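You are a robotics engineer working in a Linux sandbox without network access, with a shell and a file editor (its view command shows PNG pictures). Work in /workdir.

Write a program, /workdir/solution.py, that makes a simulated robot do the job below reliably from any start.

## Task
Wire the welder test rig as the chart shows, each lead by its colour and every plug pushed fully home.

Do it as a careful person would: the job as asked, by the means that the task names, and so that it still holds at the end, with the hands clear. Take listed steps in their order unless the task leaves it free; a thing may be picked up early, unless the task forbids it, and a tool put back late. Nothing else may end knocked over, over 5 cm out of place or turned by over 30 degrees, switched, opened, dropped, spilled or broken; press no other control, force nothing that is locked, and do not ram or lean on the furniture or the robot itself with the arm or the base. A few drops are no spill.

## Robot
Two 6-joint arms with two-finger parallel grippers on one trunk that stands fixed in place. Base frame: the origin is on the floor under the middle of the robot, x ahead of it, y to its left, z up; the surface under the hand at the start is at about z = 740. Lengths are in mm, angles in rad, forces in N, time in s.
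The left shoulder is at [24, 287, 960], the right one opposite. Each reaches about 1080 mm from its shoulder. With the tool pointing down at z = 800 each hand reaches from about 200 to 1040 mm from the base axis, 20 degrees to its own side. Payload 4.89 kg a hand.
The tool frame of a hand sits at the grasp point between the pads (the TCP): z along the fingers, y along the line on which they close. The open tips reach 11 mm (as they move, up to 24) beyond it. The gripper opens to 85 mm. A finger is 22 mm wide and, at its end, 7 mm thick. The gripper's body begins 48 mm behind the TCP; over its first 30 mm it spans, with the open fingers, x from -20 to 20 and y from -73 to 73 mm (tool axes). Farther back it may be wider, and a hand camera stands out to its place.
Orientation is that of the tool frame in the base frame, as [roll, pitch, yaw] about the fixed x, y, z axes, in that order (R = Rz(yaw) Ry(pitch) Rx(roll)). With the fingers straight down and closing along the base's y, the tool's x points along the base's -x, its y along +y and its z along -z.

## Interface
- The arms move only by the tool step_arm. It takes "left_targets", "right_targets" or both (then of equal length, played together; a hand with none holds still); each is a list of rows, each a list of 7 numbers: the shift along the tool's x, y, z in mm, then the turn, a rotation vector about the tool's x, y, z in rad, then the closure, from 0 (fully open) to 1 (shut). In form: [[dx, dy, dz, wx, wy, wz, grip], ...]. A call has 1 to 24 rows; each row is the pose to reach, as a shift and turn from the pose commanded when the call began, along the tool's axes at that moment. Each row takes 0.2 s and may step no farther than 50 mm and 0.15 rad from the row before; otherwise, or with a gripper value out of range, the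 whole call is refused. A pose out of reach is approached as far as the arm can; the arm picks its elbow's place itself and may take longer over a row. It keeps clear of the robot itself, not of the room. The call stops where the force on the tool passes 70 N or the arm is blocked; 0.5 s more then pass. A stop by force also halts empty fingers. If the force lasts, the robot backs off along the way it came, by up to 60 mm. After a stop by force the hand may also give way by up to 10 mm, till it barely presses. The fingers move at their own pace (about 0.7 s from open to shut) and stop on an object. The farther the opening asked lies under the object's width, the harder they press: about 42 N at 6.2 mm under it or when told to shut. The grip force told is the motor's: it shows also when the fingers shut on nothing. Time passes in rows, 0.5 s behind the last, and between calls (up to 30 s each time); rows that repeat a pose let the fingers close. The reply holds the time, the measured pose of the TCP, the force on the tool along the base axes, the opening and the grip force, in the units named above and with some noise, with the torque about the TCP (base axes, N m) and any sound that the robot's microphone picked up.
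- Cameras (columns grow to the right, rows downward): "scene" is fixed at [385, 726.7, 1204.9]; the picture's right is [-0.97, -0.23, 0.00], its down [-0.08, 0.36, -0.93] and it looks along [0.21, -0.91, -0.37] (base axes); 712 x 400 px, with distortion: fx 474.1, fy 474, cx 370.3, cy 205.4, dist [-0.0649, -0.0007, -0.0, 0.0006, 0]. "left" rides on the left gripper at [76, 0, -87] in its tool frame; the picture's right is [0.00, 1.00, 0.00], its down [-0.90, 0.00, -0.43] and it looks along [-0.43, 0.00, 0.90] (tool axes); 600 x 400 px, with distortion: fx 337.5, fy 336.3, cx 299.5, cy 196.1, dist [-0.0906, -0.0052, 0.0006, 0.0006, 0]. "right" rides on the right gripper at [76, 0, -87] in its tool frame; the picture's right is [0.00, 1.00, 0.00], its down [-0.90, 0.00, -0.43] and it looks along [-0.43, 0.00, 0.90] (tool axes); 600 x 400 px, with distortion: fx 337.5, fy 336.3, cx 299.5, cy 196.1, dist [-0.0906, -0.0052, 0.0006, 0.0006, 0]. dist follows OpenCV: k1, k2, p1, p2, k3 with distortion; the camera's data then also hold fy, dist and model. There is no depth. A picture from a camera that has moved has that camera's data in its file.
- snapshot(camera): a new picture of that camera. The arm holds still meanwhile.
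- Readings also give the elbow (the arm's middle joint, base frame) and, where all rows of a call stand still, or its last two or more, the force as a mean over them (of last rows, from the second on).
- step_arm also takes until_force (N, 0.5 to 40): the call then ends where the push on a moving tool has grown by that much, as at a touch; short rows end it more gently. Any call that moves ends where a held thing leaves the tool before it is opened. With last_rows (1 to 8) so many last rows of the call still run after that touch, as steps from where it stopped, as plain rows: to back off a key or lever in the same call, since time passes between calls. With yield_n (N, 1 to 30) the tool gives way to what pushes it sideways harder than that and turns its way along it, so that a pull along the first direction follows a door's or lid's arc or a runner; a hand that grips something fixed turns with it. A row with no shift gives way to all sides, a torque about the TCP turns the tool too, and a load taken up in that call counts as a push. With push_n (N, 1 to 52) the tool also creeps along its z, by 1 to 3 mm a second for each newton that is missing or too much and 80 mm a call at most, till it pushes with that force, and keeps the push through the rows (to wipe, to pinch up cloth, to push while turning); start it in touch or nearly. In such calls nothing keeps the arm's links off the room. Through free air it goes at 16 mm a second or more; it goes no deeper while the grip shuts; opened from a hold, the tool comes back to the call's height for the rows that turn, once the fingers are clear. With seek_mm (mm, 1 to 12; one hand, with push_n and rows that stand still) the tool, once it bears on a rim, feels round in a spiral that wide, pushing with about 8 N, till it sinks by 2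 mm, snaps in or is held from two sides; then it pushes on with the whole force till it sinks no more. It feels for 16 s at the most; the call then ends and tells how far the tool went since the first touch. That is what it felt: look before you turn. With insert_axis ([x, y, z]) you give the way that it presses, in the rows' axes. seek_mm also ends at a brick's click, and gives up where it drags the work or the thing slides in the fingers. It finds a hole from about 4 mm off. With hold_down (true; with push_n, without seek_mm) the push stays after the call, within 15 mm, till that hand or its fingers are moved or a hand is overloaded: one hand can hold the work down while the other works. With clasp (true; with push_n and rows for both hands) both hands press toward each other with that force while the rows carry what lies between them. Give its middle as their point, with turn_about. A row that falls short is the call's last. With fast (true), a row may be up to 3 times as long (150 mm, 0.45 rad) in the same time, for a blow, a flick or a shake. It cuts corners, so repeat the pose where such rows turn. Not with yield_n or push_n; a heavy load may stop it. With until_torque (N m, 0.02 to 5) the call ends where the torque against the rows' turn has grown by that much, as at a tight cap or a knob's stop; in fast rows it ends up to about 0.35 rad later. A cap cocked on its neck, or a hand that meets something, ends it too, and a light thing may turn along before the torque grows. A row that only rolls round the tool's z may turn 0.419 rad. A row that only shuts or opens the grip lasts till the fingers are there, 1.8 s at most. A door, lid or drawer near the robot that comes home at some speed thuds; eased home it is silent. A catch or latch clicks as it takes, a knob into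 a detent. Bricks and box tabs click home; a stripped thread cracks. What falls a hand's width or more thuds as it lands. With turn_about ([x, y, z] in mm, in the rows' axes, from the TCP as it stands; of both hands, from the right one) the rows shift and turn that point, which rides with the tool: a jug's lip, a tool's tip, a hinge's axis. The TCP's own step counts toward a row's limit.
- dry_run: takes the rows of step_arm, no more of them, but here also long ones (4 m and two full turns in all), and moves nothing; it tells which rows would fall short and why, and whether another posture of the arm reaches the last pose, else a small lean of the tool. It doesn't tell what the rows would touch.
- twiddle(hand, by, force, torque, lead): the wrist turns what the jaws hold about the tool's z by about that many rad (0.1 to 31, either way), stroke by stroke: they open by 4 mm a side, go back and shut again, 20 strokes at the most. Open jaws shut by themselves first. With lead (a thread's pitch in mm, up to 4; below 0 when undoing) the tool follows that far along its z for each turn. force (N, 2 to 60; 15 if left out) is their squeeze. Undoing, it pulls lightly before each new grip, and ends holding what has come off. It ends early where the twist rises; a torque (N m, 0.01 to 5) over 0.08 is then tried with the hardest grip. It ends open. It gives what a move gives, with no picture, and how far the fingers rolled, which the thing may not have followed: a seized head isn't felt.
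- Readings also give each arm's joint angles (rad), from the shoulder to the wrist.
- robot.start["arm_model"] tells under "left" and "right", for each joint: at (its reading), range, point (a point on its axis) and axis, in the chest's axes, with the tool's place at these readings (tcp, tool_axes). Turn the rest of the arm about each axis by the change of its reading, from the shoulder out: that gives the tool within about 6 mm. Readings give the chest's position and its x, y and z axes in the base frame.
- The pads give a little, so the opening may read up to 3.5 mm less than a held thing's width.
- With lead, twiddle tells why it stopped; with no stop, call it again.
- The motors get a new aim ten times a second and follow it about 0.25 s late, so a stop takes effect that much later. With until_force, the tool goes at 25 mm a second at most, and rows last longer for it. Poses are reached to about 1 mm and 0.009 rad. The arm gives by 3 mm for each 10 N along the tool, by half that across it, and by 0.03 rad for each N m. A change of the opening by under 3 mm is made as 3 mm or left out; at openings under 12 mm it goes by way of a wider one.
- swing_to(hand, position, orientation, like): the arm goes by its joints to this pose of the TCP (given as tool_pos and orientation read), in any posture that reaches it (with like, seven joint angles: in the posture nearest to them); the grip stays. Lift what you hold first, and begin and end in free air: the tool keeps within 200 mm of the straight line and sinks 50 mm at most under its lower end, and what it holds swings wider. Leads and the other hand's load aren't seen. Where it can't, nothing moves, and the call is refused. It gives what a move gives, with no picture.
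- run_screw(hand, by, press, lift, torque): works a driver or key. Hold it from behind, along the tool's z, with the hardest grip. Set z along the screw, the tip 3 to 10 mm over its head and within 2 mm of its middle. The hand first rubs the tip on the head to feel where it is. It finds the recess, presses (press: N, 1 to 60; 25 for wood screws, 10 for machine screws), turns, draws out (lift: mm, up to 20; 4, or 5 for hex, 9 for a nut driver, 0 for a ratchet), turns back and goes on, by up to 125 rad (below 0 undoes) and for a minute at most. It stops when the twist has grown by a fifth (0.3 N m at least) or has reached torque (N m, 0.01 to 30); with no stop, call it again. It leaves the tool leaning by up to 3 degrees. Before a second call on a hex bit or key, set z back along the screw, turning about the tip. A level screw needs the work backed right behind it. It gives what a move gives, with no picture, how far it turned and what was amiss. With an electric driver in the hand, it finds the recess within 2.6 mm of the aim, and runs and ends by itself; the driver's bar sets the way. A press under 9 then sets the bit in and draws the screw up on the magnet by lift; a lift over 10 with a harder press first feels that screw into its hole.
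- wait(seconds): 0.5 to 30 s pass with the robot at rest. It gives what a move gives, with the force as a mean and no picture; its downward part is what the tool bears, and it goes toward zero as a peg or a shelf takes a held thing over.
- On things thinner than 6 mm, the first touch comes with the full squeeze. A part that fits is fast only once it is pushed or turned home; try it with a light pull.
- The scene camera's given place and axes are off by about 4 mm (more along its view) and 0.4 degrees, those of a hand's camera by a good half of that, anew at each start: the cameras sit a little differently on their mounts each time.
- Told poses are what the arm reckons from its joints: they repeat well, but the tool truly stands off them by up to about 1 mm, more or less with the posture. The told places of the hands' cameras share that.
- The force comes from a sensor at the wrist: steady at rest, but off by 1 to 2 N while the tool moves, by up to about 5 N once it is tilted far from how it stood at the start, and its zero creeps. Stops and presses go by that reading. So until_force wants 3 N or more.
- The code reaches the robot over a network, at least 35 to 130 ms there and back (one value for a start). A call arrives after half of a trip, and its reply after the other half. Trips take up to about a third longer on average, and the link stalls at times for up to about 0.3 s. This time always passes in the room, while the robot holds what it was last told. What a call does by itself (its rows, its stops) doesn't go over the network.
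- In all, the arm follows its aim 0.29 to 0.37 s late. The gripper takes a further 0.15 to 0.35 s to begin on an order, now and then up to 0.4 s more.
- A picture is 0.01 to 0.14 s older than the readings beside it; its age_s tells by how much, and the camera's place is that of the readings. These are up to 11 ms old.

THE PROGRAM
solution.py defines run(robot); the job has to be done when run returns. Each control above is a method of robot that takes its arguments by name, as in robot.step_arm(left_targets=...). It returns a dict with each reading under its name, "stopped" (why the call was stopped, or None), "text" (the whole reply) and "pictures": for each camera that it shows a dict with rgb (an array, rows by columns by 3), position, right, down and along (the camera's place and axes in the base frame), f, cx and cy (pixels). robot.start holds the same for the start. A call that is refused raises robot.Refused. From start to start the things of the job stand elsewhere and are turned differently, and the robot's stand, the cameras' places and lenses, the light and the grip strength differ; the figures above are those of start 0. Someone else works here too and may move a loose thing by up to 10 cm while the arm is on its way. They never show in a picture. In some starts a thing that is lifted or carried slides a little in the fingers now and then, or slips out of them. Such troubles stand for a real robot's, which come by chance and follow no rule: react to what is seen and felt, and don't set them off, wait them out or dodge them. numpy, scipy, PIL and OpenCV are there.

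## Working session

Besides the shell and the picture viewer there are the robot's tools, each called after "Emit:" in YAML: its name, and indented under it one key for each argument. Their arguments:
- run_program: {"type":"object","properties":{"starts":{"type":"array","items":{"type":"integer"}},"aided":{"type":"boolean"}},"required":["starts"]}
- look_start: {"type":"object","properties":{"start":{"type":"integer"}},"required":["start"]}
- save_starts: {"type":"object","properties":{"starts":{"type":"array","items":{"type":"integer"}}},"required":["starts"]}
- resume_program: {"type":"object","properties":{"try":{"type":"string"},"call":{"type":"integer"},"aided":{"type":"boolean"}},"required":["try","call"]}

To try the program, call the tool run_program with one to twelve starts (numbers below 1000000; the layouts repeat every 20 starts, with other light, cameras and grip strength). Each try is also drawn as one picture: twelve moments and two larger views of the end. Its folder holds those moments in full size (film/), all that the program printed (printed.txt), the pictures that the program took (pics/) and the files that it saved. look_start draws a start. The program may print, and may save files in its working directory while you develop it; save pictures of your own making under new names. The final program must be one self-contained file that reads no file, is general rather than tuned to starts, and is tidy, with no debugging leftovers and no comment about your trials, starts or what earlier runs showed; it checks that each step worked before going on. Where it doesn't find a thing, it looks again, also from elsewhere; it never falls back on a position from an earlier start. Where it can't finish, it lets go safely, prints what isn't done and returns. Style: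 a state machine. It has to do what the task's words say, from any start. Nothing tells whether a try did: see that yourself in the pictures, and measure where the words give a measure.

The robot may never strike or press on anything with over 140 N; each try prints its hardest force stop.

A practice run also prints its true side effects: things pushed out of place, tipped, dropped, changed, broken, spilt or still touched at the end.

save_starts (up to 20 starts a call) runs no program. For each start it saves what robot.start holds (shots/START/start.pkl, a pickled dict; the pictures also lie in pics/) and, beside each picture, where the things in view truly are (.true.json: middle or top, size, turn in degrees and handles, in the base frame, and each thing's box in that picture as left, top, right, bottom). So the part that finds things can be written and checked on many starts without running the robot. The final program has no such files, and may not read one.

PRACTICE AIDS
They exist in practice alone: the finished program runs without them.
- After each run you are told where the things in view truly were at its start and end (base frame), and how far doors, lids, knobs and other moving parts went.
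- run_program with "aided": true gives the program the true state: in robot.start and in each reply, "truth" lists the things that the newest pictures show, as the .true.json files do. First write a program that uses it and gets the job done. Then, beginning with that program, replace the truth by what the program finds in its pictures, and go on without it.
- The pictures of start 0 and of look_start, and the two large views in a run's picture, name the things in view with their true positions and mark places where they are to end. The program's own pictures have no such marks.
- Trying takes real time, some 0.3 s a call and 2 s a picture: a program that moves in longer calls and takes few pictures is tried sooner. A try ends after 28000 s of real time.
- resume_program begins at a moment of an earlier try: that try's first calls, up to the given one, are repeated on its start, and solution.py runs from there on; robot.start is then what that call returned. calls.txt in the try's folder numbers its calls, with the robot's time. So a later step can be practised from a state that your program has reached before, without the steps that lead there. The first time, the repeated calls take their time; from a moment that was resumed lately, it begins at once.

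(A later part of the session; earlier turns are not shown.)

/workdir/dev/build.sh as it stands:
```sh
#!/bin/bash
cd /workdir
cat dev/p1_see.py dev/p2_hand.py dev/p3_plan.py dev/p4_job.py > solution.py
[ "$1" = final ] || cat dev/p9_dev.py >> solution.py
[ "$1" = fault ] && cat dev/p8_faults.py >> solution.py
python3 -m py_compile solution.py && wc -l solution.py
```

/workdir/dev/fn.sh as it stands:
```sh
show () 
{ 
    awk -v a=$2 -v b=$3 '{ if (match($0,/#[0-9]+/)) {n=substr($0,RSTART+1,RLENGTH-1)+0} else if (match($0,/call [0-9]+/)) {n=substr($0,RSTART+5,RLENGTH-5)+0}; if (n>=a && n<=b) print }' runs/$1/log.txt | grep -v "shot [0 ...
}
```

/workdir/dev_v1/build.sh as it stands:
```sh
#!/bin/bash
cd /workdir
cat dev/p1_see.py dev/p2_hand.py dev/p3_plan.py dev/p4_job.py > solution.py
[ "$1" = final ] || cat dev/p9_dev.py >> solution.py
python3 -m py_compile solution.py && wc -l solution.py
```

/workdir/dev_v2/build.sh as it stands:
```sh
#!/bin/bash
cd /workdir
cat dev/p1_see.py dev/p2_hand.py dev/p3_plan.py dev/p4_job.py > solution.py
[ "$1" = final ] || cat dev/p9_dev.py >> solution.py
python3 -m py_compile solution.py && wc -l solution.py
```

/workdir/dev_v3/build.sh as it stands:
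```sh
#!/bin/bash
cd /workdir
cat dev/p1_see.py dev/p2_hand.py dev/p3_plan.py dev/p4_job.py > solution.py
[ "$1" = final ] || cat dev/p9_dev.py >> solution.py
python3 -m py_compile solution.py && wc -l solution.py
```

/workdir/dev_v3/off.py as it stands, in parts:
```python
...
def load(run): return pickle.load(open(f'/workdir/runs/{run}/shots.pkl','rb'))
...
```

View /workdir/tmp/a.png

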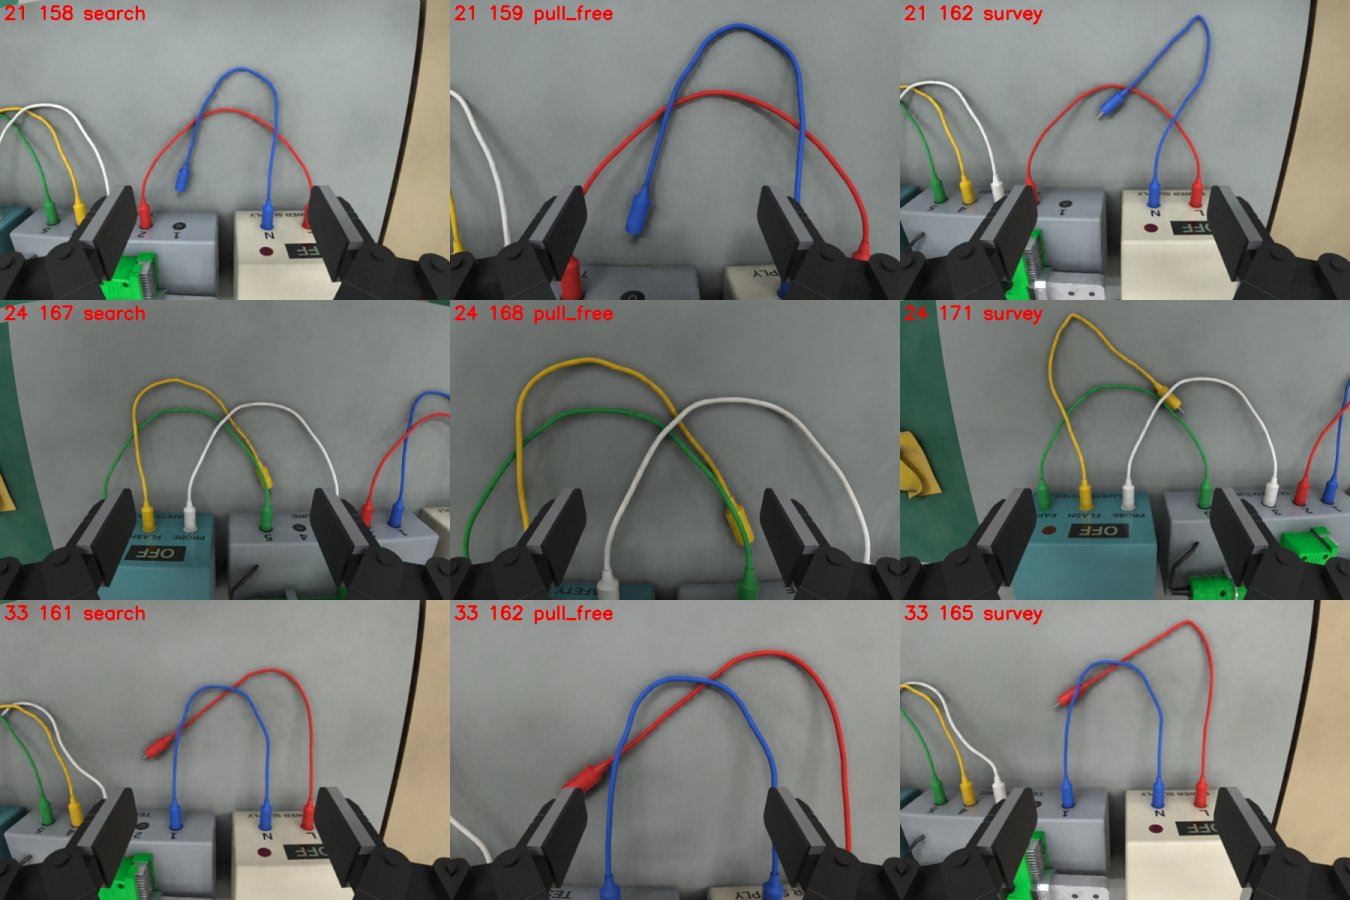

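```bash
cd /workdir && dev/build.sh
```

```text
1636 solution.py
```

Emit:
run_program:
  starts: [140,241,342,443,544,645,746,847,948,1049,1150,1251]
  aided: true

```text
start 140: the program ran to its end; ended at 805 s after 516 calls; force stops 0; side effects: none; picture: runs/014_start140/film.png
truly, at the start (base frame, mm): red test lead middle [516.0, 72.0, 743.0]; red test plug middle [626.0, 107.0, 747.0], turned -94.0 degrees; red test plug middle [621.0, 21.0, 747.0], turned -94.0 degrees; blue test lead middle [442.0, 167.0, 743.0]; blue test plug middle [556.0, 140.0, 747.0], turned -125.0 degrees; blue test plug middle [506.0, 70.0, 748.0], turned -125.0 degrees; green test lead middle [412.0, -265.0, 742.0]; green test plug middle [517.0, -216.0, 747.0], turned -87.0 degrees; green test plug middle [522.0, -301.0, 747.0], turned -87.0 degrees; white test lead middle [550.0, -34.0, 745.0]; white test plug middle [666.0, -21.0, 747.0], turned -109.0 degrees; white test plug middle [638.0, -103.0, 747.0], turned -109.0 degrees; yellow test lead middle [445.0, -115.0, 743.0]; yellow test plug middle [555.0, -77.0, 747.0], turned -93.0 degrees; yellow test plug middle [551.0, -163.0, 747.0], turned -93.0 degrees
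truly, at the end (base frame, mm): red test lead middle [589.0, 85.0, 761.0]; red test plug middle [681.0, 193.0, 782.0], turned -89.0 degrees; red test plug middle [681.0, -25.0, 782.0], turned -90.0 degrees; blue test lead middle [577.0, 79.0, 761.0]; blue test plug middle [681.0, 137.0, 782.0], turned -90.0 degrees; blue test plug middle [681.0, 20.0, 782.0], turned -90.0 degrees; green test lead middle [588.0, -264.0, 761.0]; green test plug middle [681.0, -160.0, 782.0], turned -90.0 degrees; green test plug middle [681.0, -370.0, 782.0], turned -91.0 degrees; white test lead middle [585.0, -166.0, 762.0]; white test plug middle [681.0, -70.0, 782.0], turned -90.0 degrees; white test plug middle [681.0, -260.0, 782.0], turned -90.0 degrees; yellow test lead middle [586.0, -216.0, 761.0]; yellow test plug middle [681.0, -115.0, 782.0], turned -90.0 degrees; yellow test plug middle [681.0, -315.0, 782.0], turned -90.0 degrees; cotton wiping cloth middle [623.0, -673.0, 758.0], its own corners [[577.0, -669.0, 741.0], [630.0, -783.0, 756.0], [565.0, -712.0, 777.0], [698.0, -547.0, 743.0]], 22% lying open
Chart: L red, N blue, 1 blue, 2 red, 3 white, 4 yellow, 5 green, PROBE white, FLASH yellow, EARTH green
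A green plug is in 5.
A green plug is in EARTH.
A yellow plug is in FLASH.
A white plug is in PROBE.
A yellow plug is in 4.
A red plug is in L.
A white plug is in 3.
A red plug is in 2.
A blue plug is in N.
A blue plug is in 1.
The rig is wired as the chart shows.

start 241: the program ran to its end; ended at 866 s after 556 calls; force stops 0; side effects: none; picture: runs/014_start241/film.png
truly, at the start (base frame, mm): red test lead middle [510.0, 48.0, 743.0]; red test plug middle [613.0, 102.0, 747.0], turned -84.0 degrees; red test plug middle [622.0, 16.0, 747.0], turned -84.0 degrees; blue test lead middle [541.0, 214.0, 743.0]; blue test plug middle [638.0, 279.0, 747.0], turned -78.0 degrees; blue test plug middle [656.0, 195.0, 747.0], turned -78.0 degrees; green test lead middle [454.0, -290.0, 741.0]; green test plug middle [552.0, -227.0, 747.0], turned -79.0 degrees; green test plug middle [568.0, -310.0, 747.0], turned -79.0 degrees; white test lead middle [586.0, -92.0, 743.0]; white test plug middle [691.0, -42.0, 747.0], turned -87.0 degrees; white test plug middle [696.0, -128.0, 747.0], turned -87.0 degrees; yellow test lead middle [479.0, -118.0, 743.0]; yellow test plug middle [583.0, -66.0, 748.0], turned -86.0 degrees; yellow test plug middle [590.0, -152.0, 747.0], turned -85.0 degrees
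truly, at the end (base frame, mm): red test lead middle [639.0, 85.0, 761.0]; red test plug middle [732.0, 193.0, 782.0], turned -90.0 degrees; red test plug middle [731.0, -25.0, 781.0], turned -90.0 degrees; blue test lead middle [627.0, 77.0, 761.0]; blue test plug middle [731.0, 137.0, 782.0], turned -90.0 degrees; blue test plug middle [731.0, 20.0, 782.0], turned -90.0 degrees; green test lead middle [638.0, -265.0, 760.0]; green test plug middle [731.0, -160.0, 782.0], turned -90.0 degrees; green test plug middle [731.0, -370.0, 782.0], turned -91.0 degrees; white test lead middle [634.0, -165.0, 760.0]; white test plug middle [731.0, -70.0, 782.0], turned -90.0 degrees; white test plug middle [731.0, -260.0, 782.0], turned -90.0 degrees; yellow test lead middle [635.0, -215.0, 763.0]; yellow test plug middle [731.0, -115.0, 782.0], turned -90.0 degrees; yellow test plug middle [731.0, -315.0, 782.0], turned -90.0 degrees; cotton wiping cloth middle [673.0, -673.0, 758.0], its own corners [[627.0, -669.0, 741.0], [680.0, -783.0, 756.0], [615.0, -712.0, 777.0], [748.0, -547.0, 743.0]], 22% lying open
Chart: L red, N blue, 1 blue, 2 red, 3 white, 4 yellow, 5 green, PROBE white, FLASH yellow, EARTH green
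A red plug is in L.
A green plug is in EARTH.
A green plug is in 5.
A yellow plug is in FLASH.
A red plug is in 2.
A white plug is in PROBE.
A white plug is in 3.
A yellow plug is in 4.
A blue plug is in 1.
A blue plug is in N.
The rig is wired as the chart shows.

start 342: the program ran to its end; ended at 940 s after 560 calls; force stops 0; side effects: none; picture: runs/014_start342/film.png
truly, at the start (base frame, mm): red test lead middle [419.0, -78.0, 743.0]; red test plug middle [528.0, -41.0, 748.0], turned -94.0 degrees; red test plug middle [526.0, -127.0, 747.0], turned -94.0 degrees; blue test lead middle [515.0, 214.0, 743.0]; blue test plug middle [631.0, 204.0, 747.0], turned -117.0 degrees; blue test plug middle [592.0, 127.0, 747.0], turned -117.0 degrees; green test lead middle [525.0, -459.0, 743.0]; green test plug middle [619.0, -390.0, 747.0], turned -76.0 degrees; green test plug middle [640.0, -474.0, 747.0], turned -76.0 degrees; white test lead middle [517.0, -49.0, 743.0]; white test plug middle [629.0, -17.0, 747.0], turned -96.0 degrees; white test plug middle [620.0, -103.0, 747.0], turned -96.0 degrees; yellow test lead middle [501.0, -251.0, 743.0]; yellow test plug middle [606.0, -202.0, 747.0], turned -87.0 degrees; yellow test plug middle [612.0, -288.0, 747.0], turned -87.0 degrees
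truly, at the end (base frame, mm): red test lead middle [545.0, 79.0, 752.0]; red test plug middle [681.0, 143.0, 781.0], turned -90.0 degrees; red test plug middle [595.0, -43.0, 748.0], turned -120.0 degrees; blue test lead middle [577.0, 30.0, 761.0]; blue test plug middle [681.0, 87.0, 782.0], turned -90.0 degrees; blue test plug middle [681.0, -30.0, 782.0], turned -90.0 degrees; green test lead middle [587.0, -314.0, 763.0]; green test plug middle [681.0, -210.0, 782.0], turned -90.0 degrees; green test plug middle [681.0, -420.0, 782.0], turned -90.0 degrees; white test lead middle [584.0, -214.0, 762.0]; white test plug middle [681.0, -120.0, 782.0], turned -90.0 degrees; white test plug middle [681.0, -310.0, 782.0], turned -91.0 degrees; yellow test lead middle [586.0, -264.0, 761.0]; yellow test plug middle [681.0, -165.0, 782.0], turned -90.0 degrees; yellow test plug middle [681.0, -365.0, 782.0], turned -90.0 degrees; knurled nut middle [600.0, 515.0, 746.0], turned -90.0 degrees
Chart: L red, N blue, 1 blue, 2 red, 3 white, 4 yellow, 5 green, PROBE white, FLASH yellow, EARTH green
A yellow plug is in 4.
A green plug is in 5.
A yellow plug is in FLASH.
A green plug is in EARTH.
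A white plug is in PROBE.
A white plug is in 3.
A blue plug is in 1.
A blue plug is in N.
A red plug is in L.
No plug can be taken any more.
Not done: no plug is home in 2

start 443: the program ran to its end; ended at 726 s after 484 calls; force stops 0; side effects: none; picture: runs/014_start443/film.png
truly, at the start (base frame, mm): red test lead middle [556.0, -15.0, 743.0]; red test plug middle [669.0, 12.0, 747.0], turned -98.0 degrees; red test plug middle [657.0, -72.0, 747.0], turned -98.0 degrees; blue test lead middle [611.0, 91.0, 743.0]; blue test plug middle [705.0, 159.0, 747.0], turned -76.0 degrees; blue test plug middle [726.0, 76.0, 747.0], turned -76.0 degrees; green test lead middle [547.0, -348.0, 743.0]; green test plug middle [637.0, -274.0, 747.0], turned -72.0 degrees; green test plug middle [663.0, -356.0, 747.0], turned -72.0 degrees; white test lead middle [639.0, -31.0, 746.0]; white test plug middle [743.0, 16.0, 747.0], turned -89.0 degrees; white test plug middle [745.0, -70.0, 747.0], turned -89.0 degrees; yellow test lead middle [608.0, -176.0, 743.0]; yellow test plug middle [720.0, -143.0, 747.0], turned -95.0 degrees; yellow test plug middle [712.0, -229.0, 747.0], turned -95.0 degrees; cotton wiping cloth middle [723.0, -673.0, 758.0], its own corners [[677.0, -669.0, 741.0], [730.0, -783.0, 756.0], [665.0, -712.0, 777.0], [798.0, -547.0, 743.0]], 22% lying open
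truly, at the end (base frame, mm): red test lead middle [688.0, 84.0, 766.0]; red test plug middle [782.0, 193.0, 782.0], turned -90.0 degrees; red test plug middle [781.0, -25.0, 782.0], turned -90.0 degrees; blue test lead middle [677.0, 77.0, 761.0]; blue test plug middle [781.0, 137.0, 782.0], turned -90.0 degrees; blue test plug middle [781.0, 20.0, 782.0], turned -90.0 degrees; green test lead middle [687.0, -265.0, 763.0]; green test plug middle [781.0, -160.0, 782.0], turned -90.0 degrees; green test plug middle [781.0, -370.0, 782.0], turned -91.0 degrees; white test lead middle [685.0, -165.0, 764.0]; white test plug middle [781.0, -70.0, 782.0], turned -90.0 degrees; white test plug middle [781.0, -260.0, 782.0], turned -90.0 degrees; yellow test lead middle [686.0, -214.0, 760.0]; yellow test plug middle [781.0, -115.0, 782.0], turned -90.0 degrees; yellow test plug middle [781.0, -315.0, 782.0], turned -90.0 degrees; knurled nut middle [700.0, 565.0, 746.0], turned -90.0 degrees
Chart: L red, N blue, 1 blue, 2 red, 3 white, 4 yellow, 5 green, PROBE white, FLASH yellow, EARTH green
A yellow plug is in 4.
A green plug is in EARTH.
A green plug is in 5.
A yellow plug is in FLASH.
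A white plug is in PROBE.
A blue plug is in 1.
A blue plug is in N.
A white plug is in 3.
A red plug is in L.
A red plug is in 2.
The rig is wired as the chart shows.

start 544: the program ran to its end; ended at 985 s after 646 calls; force stops 0; side effects: none; picture: runs/014_start544/film.png
truly, at the start (base frame, mm): red test lead middle [579.0, 71.0, 743.0]; red test plug middle [701.0, 86.0, 747.0], turned -100.0 degrees; red test plug middle [666.0, 0.0, 748.0], turned -104.0 degrees; blue test lead middle [662.0, 298.0, 743.0]; blue test plug middle [777.0, 282.0, 747.0], turned -120.0 degrees; blue test plug middle [734.0, 207.0, 747.0], turned -120.0 degrees; green test lead middle [588.0, -233.0, 743.0]; green test plug middle [693.0, -182.0, 747.0], turned -86.0 degrees; green test plug middle [699.0, -268.0, 747.0], turned -86.0 degrees; white test lead middle [658.0, 19.0, 743.0]; white test plug middle [774.0, 26.0, 747.0], turned -109.0 degrees; white test plug middle [748.0, -56.0, 747.0], turned -107.0 degrees; yellow test lead middle [677.0, -146.0, 744.0]; yellow test plug middle [791.0, -106.0, 747.0], turned -98.0 degrees; yellow test plug middle [779.0, -191.0, 747.0], turned -98.0 degrees
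truly, at the end (base frame, mm): red test lead middle [739.0, 134.0, 762.0]; red test plug middle [831.0, 242.0, 782.0], turned -88.0 degrees; red test plug middle [831.0, 25.0, 782.0], turned -90.0 degrees; blue test lead middle [780.0, 188.0, 797.0]; blue test plug middle [831.0, 187.0, 782.0], turned -91.0 degrees; blue test plug middle [831.0, 70.0, 782.0], turned -91.0 degrees; green test lead middle [738.0, -215.0, 760.0]; green test plug middle [831.0, -110.0, 782.0], turned -90.0 degrees; green test plug middle [831.0, -320.0, 782.0], turned -90.0 degrees; white test lead middle [734.0, -115.0, 760.0]; white test plug middle [831.0, -20.0, 782.0], turned -90.0 degrees; white test plug middle [831.0, -210.0, 782.0], turned -90.0 degrees; yellow test lead middle [714.0, -223.0, 758.0]; yellow test plug middle [789.0, -108.0, 748.0], turned -59.0 degrees; yellow test plug middle [831.0, -265.0, 782.0], turned -90.0 degrees
Chart: L red, N blue, 1 blue, 2 red, 3 white, 4 yellow, 5 green, PROBE white, FLASH yellow, EARTH green
A green plug is in EARTH.
A green plug is in 5.
A yellow plug is in FLASH.
A blue plug is in 1.
A blue plug is in N.
A white plug is in PROBE.
A white plug is in 3.
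A red plug is in 2.
A red plug is in L.
No plug can be taken any more.
Not done: no plug is home in 4

start 645: the program ran to its end; ended at 752 s after 477 calls; force stops 0; side effects: none; picture: runs/014_start645/film.png
truly, at the start (base frame, mm): red test lead middle [656.0, 26.0, 743.0]; red test plug middle [766.0, 65.0, 747.0], turned -92.0 degrees; red test plug middle [763.0, -21.0, 747.0], turned -92.0 degrees; blue test lead middle [637.0, 298.0, 743.0]; blue test plug middle [753.0, 305.0, 747.0], turned -108.0 degrees; blue test plug middle [727.0, 223.0, 747.0], turned -108.0 degrees; green test lead middle [576.0, -305.0, 743.0]; green test plug middle [685.0, -300.0, 747.0], turned -107.0 degrees; green test plug middle [675.0, -369.0, 747.0], turned -108.0 degrees; white test lead middle [586.0, -66.0, 744.0]; white test plug middle [676.0, 8.0, 748.0], turned -72.0 degrees; white test plug middle [702.0, -74.0, 747.0], turned -73.0 degrees; yellow test lead middle [622.0, -178.0, 743.0]; yellow test plug middle [726.0, -151.0, 747.0], turned -99.0 degrees; yellow test plug middle [732.0, -232.0, 747.0], turned -100.0 degrees
truly, at the end (base frame, mm): red test lead middle [690.0, 134.0, 760.0]; red test plug middle [782.0, 243.0, 782.0], turned -90.0 degrees; red test plug middle [781.0, 25.0, 782.0], turned -90.0 degrees; blue test lead middle [677.0, 127.0, 761.0]; blue test plug middle [781.0, 187.0, 782.0], turned -90.0 degrees; blue test plug middle [781.0, 70.0, 782.0], turned -90.0 degrees; green test lead middle [687.0, -214.0, 764.0]; green test plug middle [781.0, -110.0, 782.0], turned -90.0 degrees; green test plug middle [781.0, -320.0, 782.0], turned -90.0 degrees; white test lead middle [684.0, -116.0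, 760.0]; white test plug middle [781.0, -20.0, 781.0], turned -91.0 degrees; yellow test lead middle [686.0, -166.0, 761.0]; yellow test plug middle [781.0, -65.0, 782.0], turned -90.0 degrees; yellow test plug middle [781.0, -265.0, 782.0], turned -90.0 degrees; knurled nut middle [700.0, 615.0, 746.0], turned -90.0 degrees; cotton wiping cloth middle [723.0, -623.0, 758.0], its own corners [[677.0, -619.0, 741.0], [730.0, -733.0, 756.0], [665.0, -662.0, 777.0], [798.0, -497.0, 743.0]], 22% lying open
Chart: L red, N blue, 1 blue, 2 red, 3 white, 4 yellow, 5 green, PROBE white, FLASH yellow, EARTH green
A red plug is in L.
A yellow plug is in FLASH.
A white plug is in PROBE.
A yellow plug is in 4.
A green plug is in 5.
A green plug is in EARTH.
A red plug is in 2.
A white plug is in 3.
A blue plug is in 1.
A blue plug is in N.
The rig is wired as the chart shows.

start 746: the program ran to its end; ended at 776 s after 488 calls; force stops 0; side effects: none; picture: runs/014_start746/film.png
truly, at the start (base frame, mm): red test lead middle [566.0, 133.0, 743.0]; red test plug middle [654.0, 209.0, 747.0], turned -71.0 degrees; red test plug middle [682.0, 127.0, 747.0], turned -71.0 degrees; blue test lead middle [519.0, 304.0, 743.0]; blue test plug middle [630.0, 339.0, 747.0], turned -94.0 degrees; blue test plug middle [624.0, 253.0, 747.0], turned -94.0 degrees; green test lead middle [541.0, -301.0, 743.0]; green test plug middle [636.0, -233.0, 747.0], turned -76.0 degrees; green test plug middle [656.0, -316.0, 747.0], turned -76.0 degrees; white test lead middle [514.0, 31.0, 744.0]; white test plug middle [620.0, 79.0, 747.0], turned -87.0 degrees; white test plug middle [624.0, -7.0, 747.0], turned -88.0 degrees; yellow test lead middle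 [510.0, -10.0, 743.0]; yellow test plug middle [620.0, 28.0, 747.0], turned -93.0 degrees; yellow test plug middle [615.0, -58.0, 747.0], turned -93.0 degrees; cotton wiping cloth middle [673.0, -573.0, 758.0], its own corners [[627.0, -569.0, 741.0], [680.0, -683.0, 756.0], [615.0, -612.0, 777.0], [748.0, -447.0, 743.0]], 22% lying open
truly, at the end (base frame, mm): red test lead middle [639.0, 184.0, 761.0]; red test plug middle [731.0, 293.0, 782.0], turned -90.0 degrees; red test plug middle [731.0, 75.0, 782.0], turned -90.0 degrees; blue test lead middle [627.0, 178.0, 761.0]; blue test plug middle [731.0, 237.0, 782.0], turned -90.0 degrees; blue test plug middle [732.0, 120.0, 782.0], turned -90.0 degrees; green test lead middle [637.0, -164.0, 763.0]; green test plug middle [731.0, -60.0, 782.0], turned -89.0 degrees; green test plug middle [731.0, -270.0, 782.0], turned -90.0 degrees; white test lead middle [634.0, -66.0, 763.0]; white test plug middle [731.0, 30.0, 782.0], turned -90.0 degrees; white test plug middle [731.0, -160.0, 782.0], turned -90.0 degrees; yellow test lead middle [636.0, -116.0, 760.0]; yellow test plug middle [731.0, -15.0, 782.0], turned -90.0 degrees; yellow test plug middle [731.0, -215.0, 782.0], turned -90.0 degrees; cotton wiping cloth middle [673.0, -573.0, 758.0], its own corners [[627.0, -569.0, 741.0], [680.0, -683.0, 756.0], [615.0, -612.0, 777.0], [748.0, -447.0, 743.0]], 22% lying open
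Chart: L red, N blue, 1 blue, 2 red, 3 white, 4 yellow, 5 green, PROBE white, FLASH yellow, EARTH green
A yellow plug is in FLASH.
A red plug is in L.
A green plug is in 5.
A green plug is in EARTH.
A white plug is in PROBE.
A red plug is in 2.
A yellow plug is in 4.
A white plug is in 3.
A blue plug is in 1.
A blue plug is in N.
The rig is wired as the chart shows.

start 847: the program ran to its end; ended at 764 s after 489 calls; force stops 0; side effects: none; picture: runs/014_start847/film.png
truly, at the start (base frame, mm): red test lead middle [673.0, 98.0, 743.0]; red test plug middle [774.0, 157.0, 747.0], turned -81.0 degrees; red test plug middle [786.0, 72.0, 747.0], turned -81.0 degrees; blue test lead middle [556.0, 126.0, 741.0]; blue test plug middle [654.0, 188.0, 747.0], turned -79.0 degrees; blue test plug middle [670.0, 104.0, 748.0], turned -79.0 degrees; green test lead middle [597.0, -154.0, 744.0]; green test plug middle [710.0, -157.0, 747.0], turned -113.0 degrees; green test plug middle [684.0, -234.0, 747.0], turned -113.0 degrees; white test lead middle [696.0, -2.0, 743.0]; white test plug middle [807.0, 34.0, 747.0], turned -94.0 degrees; white test plug middle [800.0, -52.0, 747.0], turned -94.0 degrees; yellow test lead middle [660.0, -155.0, 743.0]; yellow test plug middle [768.0, -112.0, 747.0], turned -90.0 degrees; yellow test plug middle [768.0, -198.0, 747.0], turned -90.0 degrees
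truly, at the end (base frame, mm): red test lead middle [739.0, 133.0, 761.0]; red test plug middle [831.0, 242.0, 782.0], turned -88.0 degrees; red test plug middle [831.0, 25.0, 782.0], turned -91.0 degrees; blue test lead middle [727.0, 127.0, 761.0]; blue test plug middle [831.0, 187.0, 782.0], turned -90.0 degrees; blue test plug middle [832.0, 70.0, 782.0], turned -90.0 degrees; green test lead middle [738.0, -214.0, 761.0]; green test plug middle [831.0, -110.0, 782.0], turned -89.0 degrees; green test plug middle [831.0, -320.0, 782.0], turned -91.0 degrees; white test lead middle [736.0, -111.0, 762.0]; white test plug middle [831.0, -20.0, 782.0], turned -90.0 degrees; white test plug middle [831.0, -210.0, 782.0], turned -90.0 degrees; yellow test lead middle [739.0, -155.0, 761.0]; yellow test plug middle [831.0, -65.0, 782.0], turned -90.0 degrees; yellow test plug middle [831.0, -265.0, 782.0], turned -91.0 degrees
Chart: L red, N blue, 1 blue, 2 red, 3 white, 4 yellow, 5 green, PROBE white, FLASH yellow, EARTH green
A green plug is in 5.
A green plug is in EARTH.
A yellow plug is in FLASH.
A white plug is in PROBE.
A white plug is in 3.
A red plug is in L.
A red plug is in 2.
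A blue plug is in 1.
A blue plug is in N.
A yellow plug is in 4.
The rig is wired as the chart shows.

start 948: the program ran to its end; ended at 747 s after 458 calls; force stops 0; side effects: none; picture: runs/014_start948/film.png
truly, at the start (base frame, mm): red test lead middle [700.0, -67.0, 743.0]; red test plug middle [781.0, 15.0, 747.0], turned -66.0 degrees; red test plug middle [817.0, -62.0, 747.0], turned -67.0 degrees; blue test lead middle [664.0, 254.0, 743.0]; blue test plug middle [775.0, 221.0, 747.0], turned -129.0 degrees; blue test plug middle [721.0, 154.0, 747.0], turned -129.0 degrees; green test lead middle [722.0, -369.0, 743.0]; green test plug middle [823.0, -310.0, 747.0], turned -81.0 degrees; green test plug middle [835.0, -395.0, 747.0], turned -81.0 degrees; white test lead middle [705.0, -74.0, 744.0]; white test plug middle [818.0, -25.0, 747.0], turned -85.0 degrees; white test plug middle [807.0, -112.0, 747.0], turned -87.0 degrees; yellow test lead middle [674.0, -253.0, 743.0]; yellow test plug middle [744.0, -160.0, 747.0], turned -58.0 degrees; yellow test plug middle [789.0, -233.0, 747.0], turned -58.0 degrees
truly, at the end (base frame, mm): red test lead middle [790.0, 84.0, 761.0]; red test plug middle [881.0, 193.0, 782.0], turned -90.0 degrees; red test plug middle [881.0, -25.0, 782.0], turned -90.0 degrees; blue test lead middle [777.0, 78.0, 761.0]; blue test plug middle [881.0, 137.0, 782.0], turned -90.0 degrees; blue test plug middle [881.0, 20.0, 782.0], turned -90.0 degrees; green test lead middle [787.0, -264.0, 763.0]; green test plug middle [881.0, -160.0, 782.0], turned -90.0 degrees; green test plug middle [881.0, -370.0, 782.0], turned -90.0 degrees; white test lead middle [784.0, -166.0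, 761.0]; white test plug middle [881.0, -70.0, 782.0], turned -90.0 degrees; white test plug middle [881.0, -260.0, 782.0], turned -90.0 degrees; yellow test lead middle [786.0, -214.0, 761.0]; yellow test plug middle [881.0, -115.0, 782.0], turned -90.0 degrees; yellow test plug middle [881.0, -315.0, 782.0], turned -90.0 degrees
Chart: L red, N blue, 1 blue, 2 red, 3 white, 4 yellow, 5 green, PROBE white, FLASH yellow, EARTH green
A yellow plug is in 4.
A green plug is in 5.
A yellow plug is in FLASH.
A green plug is in EARTH.
A red plug is in L.
A blue plug is in 1.
A blue plug is in N.
A white plug is in PROBE.
A white plug is in 3.
A red plug is in 2.
The rig is wired as the chart shows.

start 1049: the program ran to its end; ended at 743 s after 488 calls; force stops 0; side effects: none; picture: runs/014_start1049/film.png
truly, at the start (base frame, mm): red test lead middle [553.0, 195.0, 743.0]; red test plug middle [668.0, 212.0, 747.0], turned -103.0 degrees; red test plug middle [649.0, 128.0, 747.0], turned -103.0 degrees; blue test lead middle [500.0, 308.0, 743.0]; blue test plug middle [610.0, 343.0, 747.0], turned -94.0 degrees; blue test plug middle [604.0, 258.0, 747.0], turned -94.0 degrees; green test lead middle [577.0, -254.0, 743.0]; green test plug middle [691.0, -233.0, 747.0], turned -101.0 degrees; green test plug middle [674.0, -317.0, 747.0], turned -101.0 degrees; white test lead middle [558.0, 49.0, 743.0]; white test plug middle [669.0, 85.0, 747.0], turned -94.0 degrees; white test plug middle [663.0, -1.0, 747.0], turned -94.0 degrees; yellow test lead middle [572.0, -74.0, 743.0]; yellow test plug middle [688.0, -90.0, 747.0], turned -119.0 degrees; yellow test plug middle [645.0, -165.0, 747.0], turned -119.0 degrees
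truly, at the end (base frame, mm): red test lead middle [640.0, 183.0, 761.0]; red test plug middle [731.0, 293.0, 782.0], turned -90.0 degrees; red test plug middle [731.0, 75.0, 782.0], turned -90.0 degrees; blue test lead middle [627.0, 177.0, 761.0]; blue test plug middle [731.0, 237.0, 782.0], turned -90.0 degrees; blue test plug middle [731.0, 120.0, 782.0], turned -90.0 degrees; green test lead middle [637.0, -164.0, 762.0]; green test plug middle [731.0, -60.0, 782.0], turned -90.0 degrees; green test plug middle [731.0, -270.0, 782.0], turned -90.0 degrees; white test lead middle [634.0, -66.0, 763.0]; white test plug middle [731.0, 30.0, 782.0], turned -90.0 degrees; white test plug middle [731.0, -160.0, 782.0], turned -90.0 degrees; yellow test lead middle [636.0, -114.0, 761.0]; yellow test plug middle [731.0, -15.0, 782.0], turned -90.0 degrees; yellow test plug middle [731.0, -215.0, 782.0], turned -90.0 degrees; cotton wiping cloth middle [673.0, -573.0, 758.0], its own corners [[627.0, -569.0, 741.0], [680.0, -683.0, 756.0], [615.0, -612.0, 777.0], [748.0, -447.0, 743.0]], 22% lying open
Chart: L red, N blue, 1 blue, 2 red, 3 white, 4 yellow, 5 green, PROBE white, FLASH yellow, EARTH green
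A yellow plug is in 4.
A green plug slipped out of the fingers.
A green plug is in 5.
A yellow plug is in FLASH.
A green plug is in EARTH.
A white plug is in PROBE.
A white plug is in 3.
A red plug is in 2.
A red plug is in L.
A blue plug is in 1.
A blue plug is in N.
The rig is wired as the chart shows.

start 1150: the program ran to its end; ended at 735 s after 490 calls; force stops 0; side effects: none; picture: runs/014_start1150/film.png
truly, at the start (base frame, mm): red test lead middle [525.0, 2.0, 743.0]; red test plug middle [639.0, 25.0, 747.0], turned -100.0 degrees; red test plug middle [624.0, -59.0, 748.0], turned -101.0 degrees; blue test lead middle [535.0, 132.0, 743.0]; blue test plug middle [646.0, 164.0, 747.0], turned -96.0 degrees; blue test plug middle [638.0, 79.0, 747.0], turned -96.0 degrees; green test lead middle [587.0, -257.0, 743.0]; green test plug middle [694.0, -212.0, 747.0], turned -89.0 degrees; green test plug middle [696.0, -298.0, 747.0], turned -89.0 degrees; white test lead middle [608.0, -87.0, 744.0]; white test plug middle [711.0, -30.0, 747.0], turned -83.0 degrees; white test plug middle [720.0, -116.0, 747.0], turned -83.0 degrees; yellow test lead middle [622.0, -141.0, 743.0]; yellow test plug middle [715.0, -73.0, 747.0], turned -76.0 degrees; yellow test plug middle [737.0, -156.0, 747.0], turned -76.0 degrees
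truly, at the end (base frame, mm): red test lead middle [688.0, 83.0, 767.0]; red test plug middle [781.0, 193.0, 782.0], turned -90.0 degrees; red test plug middle [781.0, -25.0, 782.0], turned -90.0 degrees; blue test lead middle [677.0, 78.0, 761.0]; blue test plug middle [781.0, 137.0, 782.0], turned -90.0 degrees; blue test plug middle [781.0, 20.0, 782.0], turned -90.0 degrees; green test lead middle [688.0, -265.0, 760.0]; green test plug middle [781.0, -160.0, 782.0], turned -90.0 degrees; green test plug middle [781.0, -370.0, 782.0], turned -90.0 degrees; white test lead middle [684.0, -164.0, 761.0]; white test plug middle [781.0, -70.0, 782.0], turned -90.0 degrees; yellow test lead middle [686.0, -216.0, 761.0]; yellow test plug middle [781.0, -115.0, 782.0], turned -90.0 degrees; yellow test plug middle [781.0, -315.0, 782.0], turned -90.0 degrees
Chart: L red, N blue, 1 blue, 2 red, 3 white, 4 yellow, 5 green, PROBE white, FLASH yellow, EARTH green
A green plug is in EARTH.
A yellow plug is in FLASH.
A green plug is in 5.
A blue plug is in 1.
A blue plug is in N.
A white plug is in PROBE.
A red plug is in 2.
A yellow plug is in 4.
A red plug is in L.
A white plug is in 3.
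The rig is wired as the chart shows.

start 1251: the program ran to its end; ended at 753 s after 506 calls; force stops 0; side effects: none; picture: runs/014_start1251/film.png
truly, at the start (base frame, mm): red test lead middle [640.0, 182.0, 743.0]; red test plug middle [732.0, 249.0, 747.0], turned -72.0 degrees; red test plug middle [758.0, 167.0, 747.0], turned -72.0 degrees; blue test lead middle [609.0, 356.0, 743.0]; blue test plug middle [698.0, 431.0, 747.0], turned -71.0 degrees; blue test plug middle [725.0, 350.0, 747.0], turned -71.0 degrees; green test lead middle [541.0, -188.0, 743.0]; green test plug middle [654.0, -161.0, 747.0], turned -98.0 degrees; green test plug middle [642.0, -246.0, 747.0], turned -98.0 degrees; white test lead middle [567.0, 91.0, 743.0]; white test plug middle [674.0, 135.0, 747.0], turned -90.0 degrees; white test plug middle [675.0, 49.0, 747.0], turned -90.0 degrees; yellow test lead middle [628.0, -27.0, 743.0]; yellow test plug middle [741.0, -3.0, 747.0], turned -100.0 degrees; yellow test plug middle [727.0, -88.0, 747.0], turned -100.0 degrees
truly, at the end (base frame, mm): red test lead middle [690.0, 237.0, 761.0]; red test plug middle [781.0, 343.0, 782.0], turned -89.0 degrees; red test plug middle [781.0, 125.0, 782.0], turned -90.0 degrees; blue test lead middle [677.0, 227.0, 761.0]; blue test plug middle [781.0, 287.0, 782.0], turned -90.0 degrees; blue test plug middle [781.0, 170.0, 782.0], turned -90.0 degrees; green test lead middle [687.0, -114.0, 762.0]; green test plug middle [781.0, -10.0, 782.0], turned -90.0 degrees; white test lead middle [684.0, -15.0, 763.0]; white test plug middle [781.0, 80.0, 782.0], turned -90.0 degrees; white test plug middle [781.0, -110.0, 782.0], turned -90.0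 degrees; yellow test lead middle [686.0, -65.0, 761.0]; yellow test plug middle [781.0, 35.0, 782.0], turned -90.0 degrees; yellow test plug middle [781.0, -165.0, 782.0], turned -90.0 degrees; cotton wiping cloth middle [723.0, -523.0, 758.0], its own corners [[677.0, -519.0, 741.0], [730.0, -633.0, 756.0], [665.0, -562.0, 777.0], [798.0, -397.0, 743.0]], 22% lying open
Chart: L red, N blue, 1 blue, 2 red, 3 white, 4 yellow, 5 green, PROBE white, FLASH yellow, EARTH green
A yellow plug is in 4.
A red plug is in L.
A green plug is in 5.
A yellow plug is in FLASH.
A green plug is in EARTH.
A white plug is in PROBE.
A white plug is in 3.
A red plug is in 2.
A blue plug is in 1.
A blue plug is in N.
The rig is wired as the chart shows.
```

```bash
cd /workdir; python dev/s.py 014_start342 014_start544 | cut -c1-260
```

```text
== 014_start342

[30|s14] <4 s16 y3 s0.97 c-1.0> held d(-0.2,0.3,0) s0.80 enter7/7N snap push6/19N so-0.3
[70|s22] <5 s24 y14 s0.97 c-1.0> held d(-0.5,0.8,0) s0.83 enter7/9N snap push8/23N so-0.7
[112|s30] <FLASH s32 y-21 s0.93 c-1.0> held d(-0.7,0.6,0) s0.84 enter7/7N snap push7/20N so-0.7
[153|s38] <EARTH s40 y-55 s0.94 c-1.0> held d(-0.8,0.9,0) s0.84 enter6/6N snap push9/24N so-1.2
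[195|s46] <PROBE s48 y-6 s0.91 c-1.0> held d(0.1,-0.1,0) s0.69 enter7/9N snap push8/23N so-0.3
[237|s54] <3 s56 y55 s0.90 c-1.0> held d(-1.9,4.0,-6) s0.74 enter7/8N snap push10/30N so-0.1
[281|s62] <1 s64 y-27 s0.96 c-1.0> held d(0.0,0.0,0) s0.88 enter7/7N snap push8/23N so-1.2
[323|s70] <N s72 y46 s0.90 c-1.0> held d(-0.8,0.5,0) s0.84 enter7/8N snap push8/26N so-0.8
[365|s78] <L s80 y-46 s0.97 c8.0> PULL_FREE@376s83
[391|s86] <L s88 y-40 s0.90 c-1.0> held d(-1.4,1.1,0) s0.84 enter6/6N snap push10/23N so0.4
[435|s94] <2 s96 y-30 s0.95 c8.0> PULL_FREE@446s99
[452|s102] <2 s104 y-30 s0.93 c8.0> PULL_FREE@463s107
[469|s110] <2 s112 y-30 s0.96 c8.0> PULL_FREE@480s115
[486|s118] <2 s120 y-30 s0.94 c8.0> PULL_FREE@497s123
[503|s126] <2 s128 y-30 s0.92 c8.0> PULL_FREE@514s131
[520|s134] <2 s136 y-30 s0.95 c8.0> PULL_FREE@531s139
[537|s142] <2 s144 y-30 s0.96 c8.0> PULL_FREE@548s147
[554|s150] FINISH@558s152 real 1116
== 014_start544

[30|s14] <EARTH s16 y4 s0.97 c-1.0> held d(-0.1,0.0,0) s0.80 enter6/5N snap push7/17N so-0.0
[70|s22] <5 s24 y45 s0.94 c-0.7> held d(-0.3,0.4,0) s0.56 enter7/6N snap push7/20N so-0.2
[111|s30] <FLASH s32 y2 s1.00 c-1.0> held d(-0.1,0.3,0) s0.76 enter7/7N snap push7/25N so-0.8
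[152|s38] <1 s40 y-30 s0.92 c-1.0> held d(0.1,0.2,0) s0.88 enter7/8N snap push8/25N so-0.3
[194|s46] <N s48 y39 s0.95 c-1.0> held d(2.9,-1.7,-0) s0.84 enter24/14N ENTER-FAIL PUT_DOWN@242s53 STOP(put_down#249)
[251|s53] <N s55 y47 s0.93 c-1.0> held d(-0.1,0.5,0) s0.80 enter7/6N snap push7/23N so0.0
[292|s61] <PROBE s63 y-17 s0.94 c-1.0> held d(1.2,-0.9,-0) s0.88 enter7/13N snap push8/26N so0.0
[334|s69] <L s71 y-11 s0.93 c8.0> <3 s74 y61 s0.98 c3.8> <4 s77 y31 s0.94 c8.0> held d(-0.4,-2.5,10) s0.81 enter5/11N snap push14/42N so0.5
[393|s83] <L s85 y-11 s0.92 c8.0> <4 s88 y31 s0.92 c8.0> <2 s91 y-24 s0.96 c1.8> held d(-0.7,0.8,0) s0.88 enter6/5N snap push8/23N so-0.7
[447|s97] <4 s99 y31 s0.97 c8.0> <L s102 y-11 s0.96 c8.0> PULL_FREE@465s105
[480|s108] <L s110 y44 s0.94 c-1.0> held d(-0.9,1.0,0) s0.76 enter6/6N snap push8/22N so-1.1
[521|s116] <4 s118 y31 s0.95 c8.0> PULL_FREE@532s121
[538|s124] <4 s126 y31 s0.94 c8.0> PULL_FREE@549s129
[555|s132] <4 s134 y31 s0.94 c8.0> PULL_FREE@566s137
[572|s140] <4 s142 y31 s0.92 c8.0> PULL_FREE@583s145
[589|s148] <4 s150 y31 s0.96 c8.0> PULL_FREE@600s153
[606|s156] <4 s158 y31 s0.94 c8.0> PULL_FREE@617s161
[623|s164] <4 s166 y30 s0.92 c8.0> PULL_FREE@634s169
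[640|s172] FINISH@644s174 real 1230
```

```bash
cd /workdir && . dev/fn.sh; show 014_start342 446 452; show 014_start544 532 538; python - <<'EOF'
import pickle,cv2,numpy as np
rows=[]
for run,idx in (('014_start342',[83,96,99,100]),('014_start544',[118,119,121,122])):
    S=pickle.load(open(f'runs/{run}/shots.pkl','rb')); ims=[]
    for i in idx:
        im=S[i]['pic']['rgb'][:,:,::-1].copy(); cv2.putText(im,f"{run[-3:]} {i} {S[i]['state']}",(5,25),0,0.8,(0,0,255),2); ims.append(cv2.resize(im,None,fx=.75,fy=.75,interpolation=cv2.INTER_AREA))
    rows.append(np.hstack(ims))
cv2.imwrite('tmp/a.png',np.vstack(rows))
EOF
```

```text
    2 red[593.9 -41.8 747.4] y-30 p0.4 s0.95 cost 8.0 
choose call 446 t=737 shot=99
    right 2
pull_free call 446 t=737 shot=99
      #447 r [573.   -3.3 832.1] F[ 1.  -1.3 -0.8] w85.2   
      #449 r [530.2   0.4 835.2] F[ 0.2  0.8 -0.5] w85.2   
      #451 r [529.2  -6.6 835.9] F[-0.1  0.6 -0.6] w85.2   
survey call 452 t=747 shot=102
    4 yellow[ 788.1 -108.9  747.6] y31 p-0.8 s0.95 cost 8.0 
choose call 532 t=805 shot=121
    right 4
pull_free call 532 t=805 shot=121
      #533 r [ 768.2 -149.8  833.6] F[-0.7  0.7 -0.3] w85.2   
      #535 r [ 724.8 -145.5  837.9] F[ 0.7 -0.1 -1. ] w85.2   
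      #537 r [ 724.6 -153.8  837.1] F[ 0.7 -1.1 -0.5] w85.2   
survey call 538 t=815 shot=124
```

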